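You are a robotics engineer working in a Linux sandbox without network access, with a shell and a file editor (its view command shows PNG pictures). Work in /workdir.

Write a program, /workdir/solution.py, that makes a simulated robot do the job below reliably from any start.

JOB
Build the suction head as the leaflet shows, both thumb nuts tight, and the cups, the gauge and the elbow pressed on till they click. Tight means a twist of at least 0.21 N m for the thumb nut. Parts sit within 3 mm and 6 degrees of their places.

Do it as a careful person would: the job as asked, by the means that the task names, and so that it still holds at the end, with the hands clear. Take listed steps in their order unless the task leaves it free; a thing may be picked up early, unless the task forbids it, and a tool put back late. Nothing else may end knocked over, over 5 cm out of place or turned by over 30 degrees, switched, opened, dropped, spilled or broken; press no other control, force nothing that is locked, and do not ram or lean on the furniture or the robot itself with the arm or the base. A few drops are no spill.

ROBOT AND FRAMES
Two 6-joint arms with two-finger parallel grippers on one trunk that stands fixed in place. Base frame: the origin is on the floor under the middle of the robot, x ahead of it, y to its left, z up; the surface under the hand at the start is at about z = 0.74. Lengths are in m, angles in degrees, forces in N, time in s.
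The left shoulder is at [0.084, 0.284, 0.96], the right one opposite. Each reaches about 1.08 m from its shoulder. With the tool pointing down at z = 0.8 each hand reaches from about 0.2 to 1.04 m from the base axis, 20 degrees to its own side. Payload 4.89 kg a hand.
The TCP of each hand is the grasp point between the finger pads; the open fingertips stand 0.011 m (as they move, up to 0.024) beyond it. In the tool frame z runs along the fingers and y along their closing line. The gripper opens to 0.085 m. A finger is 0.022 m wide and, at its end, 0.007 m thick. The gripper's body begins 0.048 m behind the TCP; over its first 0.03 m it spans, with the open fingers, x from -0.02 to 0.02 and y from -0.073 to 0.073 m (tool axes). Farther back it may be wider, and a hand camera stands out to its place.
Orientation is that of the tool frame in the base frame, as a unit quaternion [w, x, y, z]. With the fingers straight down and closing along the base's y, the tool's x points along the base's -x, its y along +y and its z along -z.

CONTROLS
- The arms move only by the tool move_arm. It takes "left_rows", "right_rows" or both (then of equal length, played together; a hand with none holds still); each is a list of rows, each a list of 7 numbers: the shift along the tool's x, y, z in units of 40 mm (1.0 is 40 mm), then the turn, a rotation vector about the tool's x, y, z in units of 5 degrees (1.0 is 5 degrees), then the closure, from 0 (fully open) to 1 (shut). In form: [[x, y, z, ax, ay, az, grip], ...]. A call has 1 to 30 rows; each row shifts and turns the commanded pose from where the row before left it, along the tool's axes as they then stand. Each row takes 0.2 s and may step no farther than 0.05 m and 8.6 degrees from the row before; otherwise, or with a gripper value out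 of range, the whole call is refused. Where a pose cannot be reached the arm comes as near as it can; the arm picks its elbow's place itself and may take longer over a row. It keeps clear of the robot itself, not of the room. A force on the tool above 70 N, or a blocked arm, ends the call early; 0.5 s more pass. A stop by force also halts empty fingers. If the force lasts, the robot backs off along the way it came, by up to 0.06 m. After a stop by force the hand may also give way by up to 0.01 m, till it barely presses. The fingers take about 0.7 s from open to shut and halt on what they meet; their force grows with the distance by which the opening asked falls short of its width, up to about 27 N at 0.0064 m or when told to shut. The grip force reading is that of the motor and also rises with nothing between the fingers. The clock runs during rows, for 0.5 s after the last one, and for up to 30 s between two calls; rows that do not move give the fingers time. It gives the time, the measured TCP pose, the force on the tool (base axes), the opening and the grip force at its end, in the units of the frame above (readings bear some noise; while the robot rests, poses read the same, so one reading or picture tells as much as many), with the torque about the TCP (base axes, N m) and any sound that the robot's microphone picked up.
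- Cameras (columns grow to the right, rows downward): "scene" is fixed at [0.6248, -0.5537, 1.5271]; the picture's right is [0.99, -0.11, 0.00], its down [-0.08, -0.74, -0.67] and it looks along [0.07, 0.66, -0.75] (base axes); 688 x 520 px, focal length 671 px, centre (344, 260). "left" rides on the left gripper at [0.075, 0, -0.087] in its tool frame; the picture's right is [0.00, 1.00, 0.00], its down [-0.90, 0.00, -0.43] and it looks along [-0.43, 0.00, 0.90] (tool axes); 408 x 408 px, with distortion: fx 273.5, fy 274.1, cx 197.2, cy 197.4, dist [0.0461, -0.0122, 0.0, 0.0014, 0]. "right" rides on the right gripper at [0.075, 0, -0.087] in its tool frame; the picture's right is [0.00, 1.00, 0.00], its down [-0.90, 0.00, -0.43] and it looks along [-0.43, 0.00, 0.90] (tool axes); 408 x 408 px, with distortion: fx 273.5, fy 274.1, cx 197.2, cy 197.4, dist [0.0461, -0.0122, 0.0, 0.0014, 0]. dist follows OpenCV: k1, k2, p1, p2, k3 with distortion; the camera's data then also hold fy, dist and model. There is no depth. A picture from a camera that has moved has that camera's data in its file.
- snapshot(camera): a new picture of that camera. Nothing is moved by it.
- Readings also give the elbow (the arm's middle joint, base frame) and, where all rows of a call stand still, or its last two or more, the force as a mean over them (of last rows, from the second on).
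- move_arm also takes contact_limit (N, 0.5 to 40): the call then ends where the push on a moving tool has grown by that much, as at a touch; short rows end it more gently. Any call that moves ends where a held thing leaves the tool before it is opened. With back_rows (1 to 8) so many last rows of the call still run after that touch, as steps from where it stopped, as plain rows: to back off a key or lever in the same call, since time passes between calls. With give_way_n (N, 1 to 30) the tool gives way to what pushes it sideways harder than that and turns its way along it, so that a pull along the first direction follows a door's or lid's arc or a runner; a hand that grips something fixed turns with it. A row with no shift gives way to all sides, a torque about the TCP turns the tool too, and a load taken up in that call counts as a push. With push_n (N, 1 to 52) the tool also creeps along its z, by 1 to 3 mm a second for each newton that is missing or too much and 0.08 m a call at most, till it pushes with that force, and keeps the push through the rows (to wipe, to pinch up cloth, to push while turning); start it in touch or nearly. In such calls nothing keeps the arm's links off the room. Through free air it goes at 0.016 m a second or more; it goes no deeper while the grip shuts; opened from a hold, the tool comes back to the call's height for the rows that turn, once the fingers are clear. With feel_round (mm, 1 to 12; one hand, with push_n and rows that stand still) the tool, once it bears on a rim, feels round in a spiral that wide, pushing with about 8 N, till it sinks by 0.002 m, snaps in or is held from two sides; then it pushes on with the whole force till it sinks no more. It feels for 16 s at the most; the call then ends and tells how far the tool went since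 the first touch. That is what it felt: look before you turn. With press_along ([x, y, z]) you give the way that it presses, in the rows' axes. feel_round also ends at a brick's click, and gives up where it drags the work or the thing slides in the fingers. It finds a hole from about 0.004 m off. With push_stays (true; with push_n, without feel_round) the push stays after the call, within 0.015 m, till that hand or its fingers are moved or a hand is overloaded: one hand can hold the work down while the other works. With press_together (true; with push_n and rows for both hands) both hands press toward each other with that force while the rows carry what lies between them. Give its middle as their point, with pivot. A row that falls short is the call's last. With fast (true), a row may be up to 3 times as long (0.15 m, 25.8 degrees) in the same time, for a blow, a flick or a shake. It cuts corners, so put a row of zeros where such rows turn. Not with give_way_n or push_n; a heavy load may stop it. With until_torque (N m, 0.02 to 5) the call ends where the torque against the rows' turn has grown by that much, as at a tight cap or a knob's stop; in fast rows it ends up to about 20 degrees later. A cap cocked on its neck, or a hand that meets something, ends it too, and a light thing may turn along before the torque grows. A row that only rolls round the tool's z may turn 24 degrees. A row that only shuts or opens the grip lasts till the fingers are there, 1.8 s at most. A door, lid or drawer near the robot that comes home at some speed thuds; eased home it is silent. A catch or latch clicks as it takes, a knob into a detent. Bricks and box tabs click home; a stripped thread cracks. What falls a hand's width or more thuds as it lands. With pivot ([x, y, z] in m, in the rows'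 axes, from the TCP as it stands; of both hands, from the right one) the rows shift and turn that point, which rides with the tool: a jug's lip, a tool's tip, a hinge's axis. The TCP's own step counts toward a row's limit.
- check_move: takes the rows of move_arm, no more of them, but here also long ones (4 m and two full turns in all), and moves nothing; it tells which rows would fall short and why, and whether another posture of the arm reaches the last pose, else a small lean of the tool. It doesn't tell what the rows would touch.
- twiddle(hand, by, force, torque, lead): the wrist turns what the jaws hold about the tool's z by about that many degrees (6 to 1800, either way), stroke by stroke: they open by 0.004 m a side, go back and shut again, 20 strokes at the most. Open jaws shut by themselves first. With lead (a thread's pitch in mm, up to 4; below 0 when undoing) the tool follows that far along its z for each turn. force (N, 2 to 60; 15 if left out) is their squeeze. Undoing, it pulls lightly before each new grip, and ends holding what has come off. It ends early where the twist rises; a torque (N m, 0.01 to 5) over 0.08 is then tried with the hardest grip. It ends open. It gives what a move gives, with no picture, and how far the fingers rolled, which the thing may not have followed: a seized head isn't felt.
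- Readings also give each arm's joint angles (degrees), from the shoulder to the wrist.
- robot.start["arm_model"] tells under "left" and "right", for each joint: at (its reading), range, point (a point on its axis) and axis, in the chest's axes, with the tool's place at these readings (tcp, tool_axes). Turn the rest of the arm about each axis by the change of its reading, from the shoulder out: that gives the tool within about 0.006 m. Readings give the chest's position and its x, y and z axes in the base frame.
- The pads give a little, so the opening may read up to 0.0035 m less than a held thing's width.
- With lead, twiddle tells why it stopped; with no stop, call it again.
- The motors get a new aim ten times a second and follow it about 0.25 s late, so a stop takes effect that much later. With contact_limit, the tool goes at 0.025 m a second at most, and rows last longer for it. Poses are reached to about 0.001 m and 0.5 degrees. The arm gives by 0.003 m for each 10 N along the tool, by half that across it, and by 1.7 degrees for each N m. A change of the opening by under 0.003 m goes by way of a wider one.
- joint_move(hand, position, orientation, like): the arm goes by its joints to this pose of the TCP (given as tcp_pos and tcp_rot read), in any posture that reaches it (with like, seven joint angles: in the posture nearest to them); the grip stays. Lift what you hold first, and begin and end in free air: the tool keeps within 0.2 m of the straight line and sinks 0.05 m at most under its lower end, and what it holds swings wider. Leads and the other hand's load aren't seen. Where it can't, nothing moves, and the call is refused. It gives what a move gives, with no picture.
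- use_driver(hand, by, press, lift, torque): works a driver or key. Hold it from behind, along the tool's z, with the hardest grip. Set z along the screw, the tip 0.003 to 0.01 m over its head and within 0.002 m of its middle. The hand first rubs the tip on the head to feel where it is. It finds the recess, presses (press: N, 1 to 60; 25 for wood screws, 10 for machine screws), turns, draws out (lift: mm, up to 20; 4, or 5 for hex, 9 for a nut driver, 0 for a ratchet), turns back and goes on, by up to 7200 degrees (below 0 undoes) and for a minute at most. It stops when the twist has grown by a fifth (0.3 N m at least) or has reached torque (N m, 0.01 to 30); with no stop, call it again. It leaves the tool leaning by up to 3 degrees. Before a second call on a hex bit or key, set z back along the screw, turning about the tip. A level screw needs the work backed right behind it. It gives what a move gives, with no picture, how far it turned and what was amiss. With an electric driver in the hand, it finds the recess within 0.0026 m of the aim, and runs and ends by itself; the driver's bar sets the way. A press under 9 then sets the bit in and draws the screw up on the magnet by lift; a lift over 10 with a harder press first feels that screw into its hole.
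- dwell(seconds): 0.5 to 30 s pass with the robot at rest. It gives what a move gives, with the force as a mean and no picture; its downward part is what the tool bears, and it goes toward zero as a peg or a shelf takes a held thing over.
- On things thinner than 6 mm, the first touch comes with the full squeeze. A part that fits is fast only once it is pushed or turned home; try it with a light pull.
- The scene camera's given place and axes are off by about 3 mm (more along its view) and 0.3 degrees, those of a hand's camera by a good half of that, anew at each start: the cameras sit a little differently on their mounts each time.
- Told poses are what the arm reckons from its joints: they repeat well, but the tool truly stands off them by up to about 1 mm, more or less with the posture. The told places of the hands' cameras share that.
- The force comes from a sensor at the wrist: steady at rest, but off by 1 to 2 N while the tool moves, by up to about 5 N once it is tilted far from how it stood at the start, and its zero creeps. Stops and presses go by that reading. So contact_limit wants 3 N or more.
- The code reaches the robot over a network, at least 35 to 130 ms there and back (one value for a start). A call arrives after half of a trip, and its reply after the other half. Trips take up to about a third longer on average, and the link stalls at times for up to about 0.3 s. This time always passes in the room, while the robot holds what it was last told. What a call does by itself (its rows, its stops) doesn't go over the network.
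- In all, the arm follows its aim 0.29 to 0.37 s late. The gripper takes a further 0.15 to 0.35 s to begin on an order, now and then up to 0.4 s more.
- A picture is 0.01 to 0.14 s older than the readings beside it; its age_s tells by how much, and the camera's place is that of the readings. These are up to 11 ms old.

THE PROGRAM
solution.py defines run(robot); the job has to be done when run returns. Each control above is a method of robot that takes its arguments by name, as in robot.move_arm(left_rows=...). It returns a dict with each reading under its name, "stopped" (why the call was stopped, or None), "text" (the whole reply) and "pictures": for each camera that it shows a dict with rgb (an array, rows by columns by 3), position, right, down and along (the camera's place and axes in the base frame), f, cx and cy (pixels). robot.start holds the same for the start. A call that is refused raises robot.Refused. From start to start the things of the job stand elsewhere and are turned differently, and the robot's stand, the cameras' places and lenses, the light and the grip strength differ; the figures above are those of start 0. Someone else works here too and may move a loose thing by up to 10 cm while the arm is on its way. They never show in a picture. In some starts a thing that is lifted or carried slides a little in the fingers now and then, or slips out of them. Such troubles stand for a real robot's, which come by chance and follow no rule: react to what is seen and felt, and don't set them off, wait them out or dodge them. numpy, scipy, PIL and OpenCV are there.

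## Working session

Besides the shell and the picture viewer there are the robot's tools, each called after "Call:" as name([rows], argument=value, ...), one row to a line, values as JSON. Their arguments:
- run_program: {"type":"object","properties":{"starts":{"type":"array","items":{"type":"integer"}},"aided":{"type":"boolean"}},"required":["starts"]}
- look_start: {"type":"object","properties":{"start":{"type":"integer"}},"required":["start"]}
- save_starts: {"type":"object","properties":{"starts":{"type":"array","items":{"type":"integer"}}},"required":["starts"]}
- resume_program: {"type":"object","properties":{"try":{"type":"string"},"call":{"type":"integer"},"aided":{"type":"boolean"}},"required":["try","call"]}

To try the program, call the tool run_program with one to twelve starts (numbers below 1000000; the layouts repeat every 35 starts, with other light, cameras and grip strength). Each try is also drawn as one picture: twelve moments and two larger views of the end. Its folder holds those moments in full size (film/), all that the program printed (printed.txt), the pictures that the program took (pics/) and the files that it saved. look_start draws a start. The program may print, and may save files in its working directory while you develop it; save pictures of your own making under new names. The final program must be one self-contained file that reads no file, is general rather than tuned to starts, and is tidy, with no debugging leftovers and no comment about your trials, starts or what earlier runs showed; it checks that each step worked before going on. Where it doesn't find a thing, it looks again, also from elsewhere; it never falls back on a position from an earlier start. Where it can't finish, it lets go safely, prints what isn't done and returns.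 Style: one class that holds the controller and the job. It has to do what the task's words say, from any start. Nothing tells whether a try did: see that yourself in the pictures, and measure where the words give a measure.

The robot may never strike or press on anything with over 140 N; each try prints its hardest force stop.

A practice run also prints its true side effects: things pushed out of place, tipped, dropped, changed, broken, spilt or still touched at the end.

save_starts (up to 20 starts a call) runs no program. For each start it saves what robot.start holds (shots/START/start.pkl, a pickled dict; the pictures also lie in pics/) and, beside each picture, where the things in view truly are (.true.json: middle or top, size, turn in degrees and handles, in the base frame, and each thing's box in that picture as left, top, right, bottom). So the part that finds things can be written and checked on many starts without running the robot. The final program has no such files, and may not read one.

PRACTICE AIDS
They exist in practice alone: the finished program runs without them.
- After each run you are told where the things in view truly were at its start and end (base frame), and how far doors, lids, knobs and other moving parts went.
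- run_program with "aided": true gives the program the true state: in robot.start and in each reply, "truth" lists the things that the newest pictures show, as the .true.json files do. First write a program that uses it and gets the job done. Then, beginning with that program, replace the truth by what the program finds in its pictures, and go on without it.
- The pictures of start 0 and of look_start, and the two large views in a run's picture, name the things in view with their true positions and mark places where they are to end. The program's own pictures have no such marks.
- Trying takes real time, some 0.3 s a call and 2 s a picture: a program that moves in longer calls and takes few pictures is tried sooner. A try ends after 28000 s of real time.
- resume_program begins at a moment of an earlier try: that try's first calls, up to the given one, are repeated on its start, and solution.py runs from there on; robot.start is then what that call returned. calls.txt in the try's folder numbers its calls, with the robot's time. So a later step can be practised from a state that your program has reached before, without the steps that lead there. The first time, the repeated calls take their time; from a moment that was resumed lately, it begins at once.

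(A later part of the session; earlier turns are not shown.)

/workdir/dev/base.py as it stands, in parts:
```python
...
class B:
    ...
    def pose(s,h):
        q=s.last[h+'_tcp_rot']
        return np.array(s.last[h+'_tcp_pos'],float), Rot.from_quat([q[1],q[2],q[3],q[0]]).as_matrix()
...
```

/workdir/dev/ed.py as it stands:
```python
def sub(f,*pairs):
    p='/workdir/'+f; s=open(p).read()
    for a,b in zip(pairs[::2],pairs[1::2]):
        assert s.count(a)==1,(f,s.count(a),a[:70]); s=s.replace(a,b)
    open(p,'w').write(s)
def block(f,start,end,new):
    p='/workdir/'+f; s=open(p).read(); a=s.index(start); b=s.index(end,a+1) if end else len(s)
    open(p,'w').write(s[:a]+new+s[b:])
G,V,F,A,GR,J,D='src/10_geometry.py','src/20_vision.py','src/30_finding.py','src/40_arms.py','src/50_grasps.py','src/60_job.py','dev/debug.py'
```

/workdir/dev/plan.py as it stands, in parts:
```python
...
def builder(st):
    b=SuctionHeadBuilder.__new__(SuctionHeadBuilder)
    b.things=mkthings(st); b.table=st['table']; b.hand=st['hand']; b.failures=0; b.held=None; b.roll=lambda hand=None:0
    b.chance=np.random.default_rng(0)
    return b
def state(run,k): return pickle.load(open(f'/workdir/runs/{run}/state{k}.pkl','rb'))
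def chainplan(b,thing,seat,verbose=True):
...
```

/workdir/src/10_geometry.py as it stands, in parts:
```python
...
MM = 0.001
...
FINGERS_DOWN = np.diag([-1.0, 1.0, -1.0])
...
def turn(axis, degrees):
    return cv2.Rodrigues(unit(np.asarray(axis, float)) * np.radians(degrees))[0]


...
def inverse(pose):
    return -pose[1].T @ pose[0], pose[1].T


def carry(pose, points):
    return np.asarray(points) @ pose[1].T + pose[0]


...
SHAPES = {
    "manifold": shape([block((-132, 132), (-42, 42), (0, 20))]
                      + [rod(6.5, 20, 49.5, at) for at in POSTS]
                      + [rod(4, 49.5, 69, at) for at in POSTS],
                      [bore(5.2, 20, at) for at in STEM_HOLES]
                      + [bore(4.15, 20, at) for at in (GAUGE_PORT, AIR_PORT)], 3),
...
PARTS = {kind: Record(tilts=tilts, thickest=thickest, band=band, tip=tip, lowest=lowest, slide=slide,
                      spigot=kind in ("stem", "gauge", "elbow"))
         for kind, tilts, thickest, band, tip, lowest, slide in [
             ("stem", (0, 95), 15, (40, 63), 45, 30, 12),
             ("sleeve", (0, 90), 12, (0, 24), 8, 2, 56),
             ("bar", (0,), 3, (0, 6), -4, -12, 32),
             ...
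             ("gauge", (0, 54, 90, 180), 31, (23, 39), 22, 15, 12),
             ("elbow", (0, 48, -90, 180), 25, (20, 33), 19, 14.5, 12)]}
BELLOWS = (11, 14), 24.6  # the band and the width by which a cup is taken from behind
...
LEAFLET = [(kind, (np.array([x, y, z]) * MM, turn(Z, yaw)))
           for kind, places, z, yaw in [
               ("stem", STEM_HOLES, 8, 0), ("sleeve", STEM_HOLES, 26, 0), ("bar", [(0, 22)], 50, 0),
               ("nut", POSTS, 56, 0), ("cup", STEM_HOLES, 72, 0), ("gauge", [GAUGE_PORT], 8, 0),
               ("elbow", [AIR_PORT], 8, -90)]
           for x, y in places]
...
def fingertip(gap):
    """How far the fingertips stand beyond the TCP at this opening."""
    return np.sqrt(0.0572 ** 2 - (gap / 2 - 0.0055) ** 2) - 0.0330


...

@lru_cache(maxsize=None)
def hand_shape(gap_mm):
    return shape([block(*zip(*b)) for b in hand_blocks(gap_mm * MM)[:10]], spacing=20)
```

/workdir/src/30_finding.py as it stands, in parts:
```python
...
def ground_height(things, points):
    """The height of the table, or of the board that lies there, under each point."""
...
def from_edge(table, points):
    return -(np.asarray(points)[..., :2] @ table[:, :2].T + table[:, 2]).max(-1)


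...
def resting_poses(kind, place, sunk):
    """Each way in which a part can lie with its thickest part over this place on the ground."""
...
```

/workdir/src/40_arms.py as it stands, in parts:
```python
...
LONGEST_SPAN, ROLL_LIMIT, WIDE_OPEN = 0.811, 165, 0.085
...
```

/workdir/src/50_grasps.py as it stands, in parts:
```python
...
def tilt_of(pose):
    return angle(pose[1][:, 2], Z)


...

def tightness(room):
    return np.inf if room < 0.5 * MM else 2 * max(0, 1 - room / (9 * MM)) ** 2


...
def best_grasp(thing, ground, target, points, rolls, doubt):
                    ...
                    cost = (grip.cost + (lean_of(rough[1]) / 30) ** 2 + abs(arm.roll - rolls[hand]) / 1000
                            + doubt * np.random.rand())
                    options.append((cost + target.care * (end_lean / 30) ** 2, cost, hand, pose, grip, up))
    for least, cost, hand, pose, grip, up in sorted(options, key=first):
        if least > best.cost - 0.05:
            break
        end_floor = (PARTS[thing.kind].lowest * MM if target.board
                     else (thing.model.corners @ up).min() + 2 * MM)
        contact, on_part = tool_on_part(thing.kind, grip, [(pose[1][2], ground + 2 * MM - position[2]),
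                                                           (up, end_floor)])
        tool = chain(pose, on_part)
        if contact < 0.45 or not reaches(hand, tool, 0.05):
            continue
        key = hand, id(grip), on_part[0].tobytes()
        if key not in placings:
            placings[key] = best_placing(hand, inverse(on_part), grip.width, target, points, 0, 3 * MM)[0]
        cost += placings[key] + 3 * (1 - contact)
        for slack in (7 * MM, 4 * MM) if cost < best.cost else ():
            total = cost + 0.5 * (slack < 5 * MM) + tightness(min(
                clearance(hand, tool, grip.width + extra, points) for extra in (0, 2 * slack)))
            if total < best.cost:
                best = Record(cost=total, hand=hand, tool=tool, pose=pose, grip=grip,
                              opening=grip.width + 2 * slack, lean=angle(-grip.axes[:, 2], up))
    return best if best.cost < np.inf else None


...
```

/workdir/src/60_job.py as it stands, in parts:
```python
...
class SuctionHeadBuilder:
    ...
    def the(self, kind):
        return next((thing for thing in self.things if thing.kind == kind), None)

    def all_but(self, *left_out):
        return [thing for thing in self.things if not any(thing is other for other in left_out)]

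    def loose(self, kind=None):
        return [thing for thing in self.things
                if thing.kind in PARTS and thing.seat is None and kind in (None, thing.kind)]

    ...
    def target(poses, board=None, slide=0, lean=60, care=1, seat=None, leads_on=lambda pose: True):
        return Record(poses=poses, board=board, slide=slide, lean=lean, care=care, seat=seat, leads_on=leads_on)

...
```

View /workdir/v/a.png

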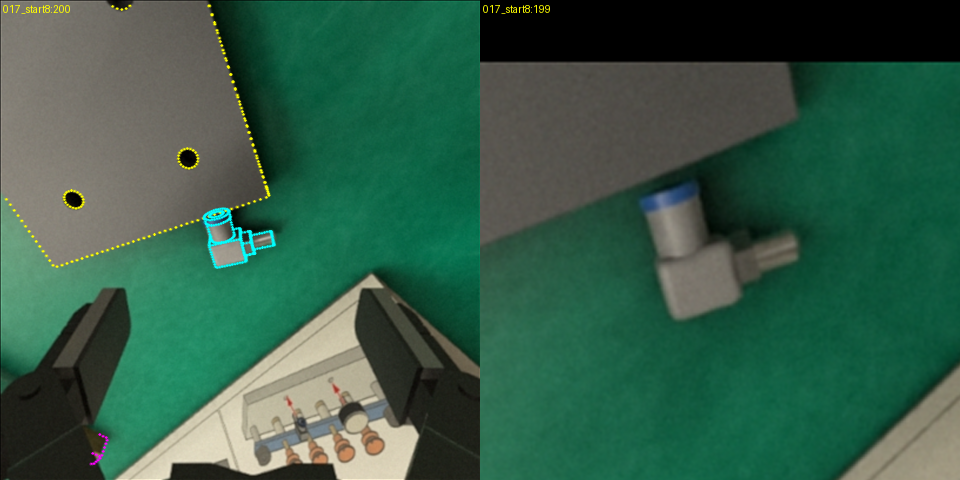

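```bash
cd /workdir && cat > /tmp/p.py <<'EOF'
exec(open('/workdir/dev/ed.py').read())
block(GR,'@lru_cache(maxsize=None)\ndef grips','def tightness','''@lru_cache(maxsize=None)
def grips(kind):
    """Each way to close on a part: the tool's axes and the point between the pads, in its frame.

    aside and depth tell where the middle of the fingertips should be, seen from that point.
    """
    part, height, found = PARTS[kind], SHAPES[kind].corners[:, 2].max() / MM, []

    def add(axes, x, band, width, depth, cost):
        for aside in (0,) if kind == "bar" else (0, -6, 6):
            found.append(Record(axes=axes, point=np.array([x, 0, np.mean(band)]) * MM, band=band,
                                width=width * MM, aside=aside * MM, depth=depth * MM,
                                cost=cost + abs(aside) / 8))

    if kind == "elbow":
        sides = [(0, 0, 0, 15), (180, 0, 0, 15), (90, 0, 6.8, 28.5), (270, 0, 6.8, 28.5)]
    elif kind == "bar":
        sides = [(0, cant, x, 24) for cant in range(-15, 16, 3) for x in (-102, -55, -30, 0, 30, 55, 102)]
    else:
        sides = [(0, 0, 0, {"stem": 8, "sleeve": 16, "nut": 28, "cup": 28, "gauge": 40}[kind])]
    for (spin, cant, x, usual), pitch in itertools.product(sides, range(-180, 180, 5)):
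        band, width = BELLOWS if kind == "cup" and abs(pitch) > 110 else (part.band, usual)
        add(turn(Z, spin) @ turn(X, cant) @ FINGERS_DOWN @ turn(Y, pitch), x, band, width,
            np.mean(band) - part.tip, (cant / 7) ** 2 + (x / 55) ** 2)
    for spin in {"bar": [], "elbow": range(0, 360, 10)}.get(kind, [0]):
        for end in (90, -90):
            add(turn(Z, spin) @ turn(X, end), 0, (0, height), height, 6, 1)
    return found


def tool_on_part(grip, floors):
    """The tool's pose in the part's frame that gives the pads the most of the part's band.

    floors are pairs (up, height) that the fingertips must keep above. Gives (contact 0..1, pose).
    """
    aside, depth = np.mgrid[-10:10.1:1, -4:16:0.5].reshape(2, -1, 1) * MM
    tips = grip.point + aside * grip.axes[:, 0] + depth * grip.axes[:, 2]
    band = grip.point * [1, 1, 0] + np.linspace(*grip.band, 13)[:, None] * MM * Z
    local = (band - tips[:, None]) @ grip.axes
    within = np.minimum(11 * MM - abs(local[..., 0]), -local[..., 2]) / MM
    contact = np.minimum(1, within.clip(0, 1).mean(1) * max(1.1, np.ptp(grip.band) / 14))
    for up, height in floors:
        corner = abs(up @ grip.axes) @ [11 * MM, grip.width / 2 + 12 * MM, 0]
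        contact[tips @ up - corner < height] = 0
    best = np.argmax(contact - 10 * abs(aside[:, 0] - grip.aside) - 8 * abs(depth[:, 0] - grip.depth))
    return contact[best], (tips[best] - fingertip(grip.width) * grip.axes[:, 2], grip.axes)


''')
sub(GR,'''tool_on_part(thing.kind, grip, [(pose[1][2], ground + 2 * MM - position[2]),
                                                           (up, end_floor)])''','tool_on_part(grip, [(pose[1][2], ground + 2 * MM - position[2]), (up, end_floor)])',
'opening=grip.width + 2 * slack,','opening=min(WIDE_OPEN, grip.width + 2 * slack),')
EOF
python /tmp/p.py; cat > dev/mc.py <<'EOF'
"""random awkward placements: python dev/mc.py run seed count"""
exec(open('/workdir/dev/plan.py').read())
run,seed,count=sys.argv[1],int(sys.argv[2]),int(sys.argv[3]); rng=np.random.default_rng(seed); bad=0; tmax=0
def depth(t,others):
    p=carry(t.pose,np.r_[t.model.cloud,t.model.corners])
    return min((carry(inverse(o.pose),p)@pl[:,:3].T+pl[:,3]).max(1).min() for o in others for pl in o.model.planes)
for i in range(count):
    k=rng.choice([2,6,10,13,15,16]); kind,seat=LEAFLET[k]; b=builder(state(run,k)); t=b.loose(kind)[0]; others=b.all_but(t)
    while True:
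        B=b.the(rng.choice(['manifold','manifold','rack','plate'])); c=B.model.bodies[0].max(0)
        place=carry(B.pose,np.r_[rng.uniform(-1,1,2)*(c[:2]+0.03),0]); place[2]=ground_height([o for o in others if o.kind!='bar'],place)
        P=[p for p in resting_poses(kind,place,False) if round(tilt_of(p)) not in (22,45) and not(kind in('stem','elbow') and tilt_of(p)<1)]
        tl=rng.choice(np.unique([p[1][2].round(2)@[1,2,4] for p in P])); P=[p for p in P if abs(p[1][2].round(2)@[1,2,4]-tl)<1e-6]
        t.pose=P[rng.integers(len(P))]
        if depth(t,others)>-0.1*MM and from_edge(b.table,place)>0.01: break
    p0=t.pose; t0=time.time(); r=chainplan(b,t,seat); tmax=max(tmax,time.time()-t0)
    if 'seat' not in r: bad+=1; print(i,kind,'up',p0[1][2].round(2),place.round(3),B.kind,(carry(inverse(B.pose),place)/MM).round(),r[:150])
print(run,'bad',bad,'of',count,'tmax',round(tmax))
EOF
cat > /tmp/t.py <<'EOF'
exec(open('/workdir/dev/plan.py').read())
b=builder(state('017_start8',16)); print(chainplan(b,b.the('elbow'),LEAFLET[16][1]))
EOF
export OMP_NUM_THREADS=1; python /tmp/t.py; (python dev/mc.py 016_start22 0 70 > /tmp/a.txt 2>&1 &  python dev/mc.py 016_start14 1 70 > /tmp/b.txt 2>&1; wait); cat /tmp/a.txt /tmp/b.txt
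```

```text
l c1.0 0>0 table/90 (4s) | l c6.3 60>30 rack/0 (0s) | l c0.1 0>0 seat/0 (0s)
0 elbow up [-0.  0. -1.] [0.667 0.253 0.74 ] rack [-58. -83.   0.] r c0.4 0>0 table/180 (1s) | r c0.2 0>0 table/180 (0s) | r c0.2 0>0 table/180 (0s) | r c0.2 0>0 table/180 (0s) | r c0.2 0>0 table/180 (0s) | r c0.2 0>0
1 sleeve up [-1.  0.  0.] [0.768 0.395 0.74 ] rack [11. 78.  0.] NONE(15s)
4 stem up [-1.    0.   -0.09] [0.857 0.026 0.76 ] manifold [55. 21. 20.] l c0.1 0>5 table/90 (1s) | l c0.0 0>5 table/90 (1s) | l c0.0 0>5 table/90 (1s) | l c0.0 0>5 table/90 (1s) | l c0.0 0>5 table/90 (1s) | l c0.0 0>5 tabl
7 stem up [-1.    0.   -0.09] [0.739 0.287 0.758] rack [  6. -34.  18.] l c0.1 0>5 table/90 (1s) | l c0.0 0>5 table/90 (1s) | l c0.0 0>5 table/90 (1s) | l c0.0 0>5 table/90 (1s) | l c0.0 0>5 table/90 (1s) | l c0.0 0>5 tabl
8 nut up [-1.  0.  0.] [ 0.903 -0.043  0.74 ] manifold [126.  63.   0.] NONE(16s)
11 stem up [-1.    0.   -0.09] [ 0.881 -0.025  0.76 ] manifold [108.  41.  20.] l c0.1 0>5 table/90 (1s) | l c0.0 0>5 table/90 (1s) | l c0.0 0>5 table/90 (1s) | l c0.0 0>5 table/90 (1s) | l c0.0 0>5 table/90 (1s) | l c0.0 0>5 tabl
15 elbow up [-0.74  0.    0.67] [ 0.821 -0.065  0.74 ] manifold [143. -19.   0.] NONE(3s)
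22 stem up [-1.    0.   -0.09] [ 0.838 -0.337  0.74 ] plate [  29. -105.    0.] r c0.2 0>5 table/90 (1s) | r c0.0 0>5 table/90 (1s) | r c0.0 0>5 table/90 (1s) | r c0.0 0>5 table/90 (1s) | r c0.0 0>5 table/90 (1s) | r c0.0 0>5 tabl
23 elbow up [-0.  0. -1.] [0.632 0.393 0.74 ] rack [-121.   46.    0.] l c0.2 0>0 table/180 (0s) | l c0.2 0>0 table/180 (0s) | l c0.2 0>0 table/180 (0s) | l c0.2 0>0 table/180 (0s) | l c0.2 0>0 table/180 (0s) | l c0.2 0>0
28 stem up [-1.    0.   -0.09] [ 0.718 -0.253  0.748] plate [-91. -21.   8.] r c0.2 5>0 table/90 (1s) | r c0.1 5>0 table/90 (1s) | r c0.1 5>0 table/90 (1s) | r c0.1 5>0 table/90 (1s) | r c0.1 5>0 table/90 (1s) | r c0.1 5>0 tabl
29 elbow up [-0.  0. -1.] [ 0.892 -0.251  0.748] plate [ 83. -19.   8.] r c0.3 0>0 table/180 (0s) | r c0.2 0>0 table/180 (0s) | r c0.2 0>0 table/180 (0s) | r c0.2 0>0 table/180 (0s) | r c0.2 0>0 table/180 (0s) | r c0.2 0>0
31 nut up [-1.  0.  0.] [0.83  0.102 0.76 ] manifold [-23.  -2.  20.] NONE(17s)
51 elbow up [0. 1. 0.] [ 0.847 -0.006  0.76 ] manifold [87. 10. 20.] NONE(19s)
63 elbow up [ 0. -1.  0.] [0.779 0.226 0.74 ] manifold [-149.  -44.    0.] NONE(23s)
64 stem up [-1.    0.   -0.09] [0.833 0.348 0.758] rack [84. 46. 18.] l c0.1 5>0 table/90 (0s) | l c0.0 5>0 table/90 (0s) | l c0.0 5>0 table/90 (0s) | l c0.0 5>0 table/90 (0s) | l c0.0 5>0 table/90 (0s) | l c0.0 5>0 tabl
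66 stem up [-1.    0.   -0.09] [0.9   0.141 0.74 ] manifold [-57.  71.   0.] NONE(1s)
69 stem up [-1.    0.   -0.09] [ 0.843 -0.264  0.748] plate [ 34. -32.   8.] r c2.8 5>0 table/90 (2s) | r c0.1 5>0 table/90 (1s) | r c0.1 5>0 table/90 (1s) | r c0.1 5>0 table/90 (1s) | r c0.1 5>0 table/90 (1s) | r c0.1 5>0 tabl
016_start22 bad 17 of 70 tmax 23
2 elbow up [-0.  0. -1.] [0.735 0.172 0.758] rack [-43.  52.  18.] l c0.2 0>0 table/180 (0s) | l c0.2 0>0 table/180 (0s) | l c0.2 0>0 table/180 (0s) | l c0.2 0>0 table/180 (0s) | l c0.2 0>0 table/180 (0s) | l c0.2 0>0
3 stem up [-1.    0.   -0.09] [ 0.616 -0.224  0.76 ] manifold [-119.  -14.   20.] l c0.0 5>0 table/90 (1s) | l c0.0 5>0 table/90 (1s) | l c0.0 5>0 table/90 (1s) | l c0.0 5>0 table/90 (1s) | l c0.0 5>0 table/90 (1s) | l c0.0 5>0 tabl
10 elbow up [-0.  0. -1.] [ 0.619 -0.311  0.748] plate [-90.  71.   8.] r c0.2 0>0 table/180 (0s) | r c0.2 0>0 table/180 (0s) | r c0.2 0>0 table/180 (0s) | r c0.2 0>0 table/180 (0s) | r c0.2 0>0 table/180 (0s) | r c0.2 0>0
13 stem up [-1.    0.   -0.09] [ 0.766 -0.308  0.748] plate [56. 74.  8.] r c3.4 10>15 table/90 (4s) | r c0.1 0>5 table/90 (2s) | r c0.1 0>5 table/90 (2s) | r c0.1 0>5 table/90 (2s) | r c0.1 0>5 table/90 (2s) | r c0.1 0>5 ta
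17 stem up [-1.    0.   -0.09] [0.65  0.004 0.74 ] manifold [107. -63.   0.] NONE(9s)
19 stem up [-1.    0.   -0.09] [0.694 0.102 0.758] rack [-80. -19.  18.] l c0.1 0>5 table/90 (1s) | l c0.0 0>5 table/90 (1s) | l c0.0 0>5 table/90 (1s) | l c0.0 0>5 table/90 (1s) | l c0.0 0>5 table/90 (1s) | l c0.0 0>5 tabl
20 stem up [-1.    0.   -0.09] [ 0.61  -0.005  0.76 ] manifold [101. -23.  20.] NONE(8s)
21 elbow up [-0.  0. -1.] [0.702 0.21  0.74 ] rack [-76.  89.   0.] r c0.2 0>0 table/180 (0s) | r c0.2 0>0 table/180 (0s) | r c0.2 0>0 table/180 (0s) | r c0.2 0>0 table/180 (0s) | r c0.2 0>0 table/180 (0s) | r c0.2 0>0
22 stem up [-1.    0.   -0.09] [0.741 0.11  0.758] rack [-34.  -9.  18.] r c0.1 5>0 table/90 (3s) | r c0.1 0>5 table/90 (3s) | r c0.1 0>5 table/90 (3s) | r c0.1 0>5 table/90 (3s) | r c0.1 0>5 table/90 (3s) | r c0.1 0>5 tabl
31 stem up [-1.    0.   -0.09] [ 0.681 -0.277  0.74 ] plate [-28. 105.   0.] r c1.6 5>0 table/90 (3s) | l c0.0 5>0 table/90 (1s) | l c0.0 5>0 table/90 (1s) | l c0.0 5>0 table/90 (1s) | l c0.0 5>0 table/90 (1s) | l c0.0 5>0 tabl
38 elbow up [-0.  0. -1.] [ 0.656 -0.019  0.74 ] manifold [ 84. -68.   0.] l c0.4 10>10 table/180 (1s) | l c0.2 0>0 table/180 (0s) | l c0.2 0>0 table/180 (0s) | l c0.2 0>0 table/180 (0s) | l c0.2 0>0 table/180 (0s) | l c0.2 0
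39 nut up [-1.  0.  0.] [ 0.553 -0.147  0.76 ] manifold [-36.  42.  20.] NONE(32s)
41 stem up [-1.    0.   -0.09] [ 0.72  -0.322  0.748] plate [10. 61.  8.] r c0.1 0>5 table/90 (1s) | l c0.0 5>0 table/90 (1s) | l c0.0 5>0 table/90 (1s) | l c0.0 5>0 table/90 (1s) | l c0.0 5>0 table/90 (1s) | l c0.0 5>0 tabl
42 stem up [-1.    0.   -0.09] [0.801 0.034 0.74 ] rack [ 28. -84.   0.] NONE(9s)
45 stem up [-1.    0.   -0.09] [0.765 0.201 0.74 ] rack [-12.  82.   0.] l c0.1 5>0 table/90 (1s) | l c0.0 5>0 table/90 (1s) | l c0.0 5>0 table/90 (1s) | l c0.0 5>0 table/90 (1s) | l c0.0 5>0 table/90 (1s) | l c0.0 5>0 tabl
47 stem up [-1.    0.   -0.09] [ 0.626 -0.073  0.76 ] manifold [ 32. -35.  20.] r c0.1 0>5 table/90 (3s) | r c0.1 0>5 table/90 (3s) | r c0.1 0>5 table/90 (3s) | r c0.1 0>5 table/90 (3s) | r c0.1 0>5 table/90 (3s) | r c0.1 0>5 tabl
49 stem up [-1.    0.   -0.09] [ 0.557 -0.265  0.74 ] manifold [-155.   47.    0.] l c2.2 5>0 table/90 (7s) | l c0.0 5>0 table/90 (1s) | l c0.0 5>0 table/90 (1s) | l c0.0 5>0 table/90 (1s) | l c0.0 5>0 table/90 (1s) | l c0.0 5>0 tabl
50 stem up [-1.    0.   -0.09] [0.548 0.04  0.74 ] manifold [150.  36.   0.] r c0.8 5>0 table/90 (2s) | l c0.0 5>0 table/90 (1s) | l c0.0 5>0 table/90 (1s) | l c0.0 5>0 table/90 (1s) | l c0.0 5>0 table/90 (1s) | l c0.0 5>0 tabl
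59 elbow up [-0.  0. -1.] [0.748 0.131 0.758] rack [-29.  11.  18.] r c0.2 0>0 table/180 (0s) | r c0.2 0>0 table/180 (0s) | r c0.2 0>0 table/180 (0s) | r c0.2 0>0 table/180 (0s) | r c0.2 0>0 table/180 (0s) | r c0.2 0>0
016_start14 bad 19 of 70 tmax 32
```

```bash
cd /workdir && cat > /tmp/p.py <<'EOF'
exec(open('/workdir/dev/ed.py').read())
sub(G,'15, (40, 63), 45, 30, 12)','15, (26, 63), 44, 19.5, 12)','25, (20, 33), 19, 14.5','25, (17, 34), 19, 14.5')
sub(GR,'if contact < 0.45 or','if contact < (0.45 if target.board else 0.3) or','np.linspace(*grip.band, 13)','np.linspace(*grip.band, 19)')
EOF
python /tmp/p.py; export OMP_NUM_THREADS=1; sed -i "s/    if 'seat' not in r: bad/    if len(sys.argv)>4 and kind==sys.argv[4]: print(r)\n    if 'seat' not in r: bad/" dev/mc.py; (python dev/mc.py 016_start22 0 70 > /tmp/a.txt 2>&1 &  python dev/mc.py 016_start14 1 70 stem > /tmp/b.txt 2>&1; wait); cut -c1-150 /tmp/a.txt; cut -c1-150 /tmp/b.txt
```

```text
1 sleeve up [-1.  0.  0.] [0.768 0.395 0.74 ] rack [11. 78.  0.] NONE(15s)
8 nut up [-1.  0.  0.] [ 0.903 -0.043  0.74 ] manifold [126.  63.   0.] NONE(19s)
15 elbow up [-0.74  0.    0.67] [ 0.821 -0.065  0.74 ] manifold [143. -19.   0.] NONE(4s)
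28 stem up [-1.    0.   -0.09] [ 0.718 -0.253  0.748] plate [-91. -21.   8.] r c0.2 0>5 table/90 (1s) | r c0.1 5>0 table/90 (1s) | r c0.1 5>0 table/90
31 nut up [-1.  0.  0.] [0.83  0.102 0.76 ] manifold [-23.  -2.  20.] NONE(17s)
51 elbow up [0. 1. 0.] [ 0.847 -0.006  0.76 ] manifold [87. 10. 20.] NONE(21s)
63 elbow up [ 0. -1.  0.] [0.779 0.226 0.74 ] manifold [-149.  -44.    0.] NONE(24s)
64 stem up [-1.    0.   -0.09] [0.833 0.348 0.758] rack [84. 46. 18.] l c0.1 5>0 table/90 (0s) | l c0.0 5>0 table/90 (0s) | l c0.0 5>0 table/90 (0s) |
66 stem up [-1.    0.   -0.09] [0.9   0.141 0.74 ] manifold [-57.  71.   0.] l c1.7 0>5 table/90 (1s) | l c0.0 5>0 table/90 (0s) | l c0.0 5>0 table/90
69 stem up [-1.    0.   -0.09] [ 0.843 -0.264  0.748] plate [ 34. -32.   8.] NONE(5s)
016_start22 bad 10 of 70 tmax 24
r c7.6 60>35 rack/0 (0s) | l c0.0 0>0 seat/0 (0s)
r c8.3 60>35 rack/0 (0s) | l c0.0 0>0 seat/0 (0s)
NONE(19s)
17 stem up [-1.    0.   -0.09] [0.65  0.004 0.74 ] manifold [107. -63.   0.] NONE(19s)
r c7.8 60>35 rack/0 (0s) | l c0.0 0>0 seat/0 (0s)
r c2.2 15>5 table/90 (8s) | r c0.0 0>5 table/90 (2s) | r c0.0 0>5 table/90 (2s) | r c0.0 0>5 table/90 (2s) | r c0.0 0>5 table/90 (1s) | r c0.0 0>5 tab
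20 stem up [-1.    0.   -0.09] [ 0.61  -0.005  0.76 ] manifold [101. -23.  20.] r c2.2 15>5 table/90 (8s) | r c0.0 0>5 table/90 (2s) | r c0.0 0>5 tabl
l c7.8 60>35 rack/0 (0s) | l c0.0 0>0 seat/0 (0s)
r c1.0 0>5 table/90 (3s) | l c0.0 5>0 table/90 (1s) | l c0.0 5>0 table/90 (1s) | l c0.0 5>0 table/90 (1s) | l c0.0 5>0 table/90 (1s) | l c0.0 5>0 tabl
31 stem up [-1.    0.   -0.09] [ 0.681 -0.277  0.74 ] plate [-28. 105.   0.] r c1.0 0>5 table/90 (3s) | l c0.0 5>0 table/90 (1s) | l c0.0 5>0 table/90
39 nut up [-1.  0.  0.] [ 0.553 -0.147  0.76 ] manifold [-36.  42.  20.] NONE(33s)
r c0.8 0>5 table/90 (2s) | l c0.0 5>0 table/90 (1s) | l c0.0 5>0 table/90 (1s) | l c0.0 5>0 table/90 (1s) | l c0.0 5>0 table/90 (1s) | l c0.0 5>0 tabl
41 stem up [-1.    0.   -0.09] [ 0.72  -0.322  0.748] plate [10. 61.  8.] r c0.8 0>5 table/90 (2s) | l c0.0 5>0 table/90 (1s) | l c0.0 5>0 table/90 (1
NONE(13s)
42 stem up [-1.    0.   -0.09] [0.801 0.034 0.74 ] rack [ 28. -84.   0.] NONE(13s)
l c0.1 5>0 table/90 (1s) | l c0.0 5>0 table/90 (1s) | l c0.0 5>0 table/90 (1s) | l c0.0 5>0 table/90 (1s) | l c0.0 5>0 table/90 (1s) | l c0.0 5>0 tabl
45 stem up [-1.    0.   -0.09] [0.765 0.201 0.74 ] rack [-12.  82.   0.] l c0.1 5>0 table/90 (1s) | l c0.0 5>0 table/90 (1s) | l c0.0 5>0 table/90 (1s
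r c0.1 0>5 table/90 (1s) | r c0.0 0>5 table/90 (1s) | r c0.0 0>5 table/90 (1s) | r c0.0 0>5 table/90 (1s) | r c0.0 0>5 table/90 (1s) | r c0.0 0>5 tabl
47 stem up [-1.    0.   -0.09] [ 0.626 -0.073  0.76 ] manifold [ 32. -35.  20.] r c0.1 0>5 table/90 (1s) | r c0.0 0>5 table/90 (1s) | r c0.0 0>5 table
NONE(15s)
49 stem up [-1.    0.   -0.09] [ 0.557 -0.265  0.74 ] manifold [-155.   47.    0.] NONE(15s)
r c1.4 10>5 table/90 (6s) | l c0.0 5>0 table/90 (1s) | l c0.0 5>0 table/90 (1s) | l c0.0 5>0 table/90 (1s) | l c0.0 5>0 table/90 (1s) | l c0.0 5>0 tab
50 stem up [-1.    0.   -0.09] [0.548 0.04  0.74 ] manifold [150.  36.   0.] r c1.4 10>5 table/90 (6s) | l c0.0 5>0 table/90 (1s) | l c0.0 5>0 table/9
016_start14 bad 10 of 70 tmax 35
```

```bash
cd /workdir && ls && ls dev src && wc -l src/*
```

```text
dev
pics
runs
shots
solution.py
src
start0
v
dev:
base.py
cam.py
debug.py
e1.py
e2.py
e3.py
e4.py
e5.py
e6.py
ed.py
grid.py
lib.py
mc.py
mk.py
mont.py
plan.py
show.py
sum.py
t1.py
t2.py
t3.py
t4.py
t5.py
x1.py
x2.py

src:
10_geometry.py
20_vision.py
30_finding.py
40_arms.py
50_grasps.py
60_job.py
  224 src/10_geometry.py
  191 src/20_vision.py
  272 src/30_finding.py
  111 src/40_arms.py
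  139 src/50_grasps.py
  653 src/60_job.py
 1590 total
```

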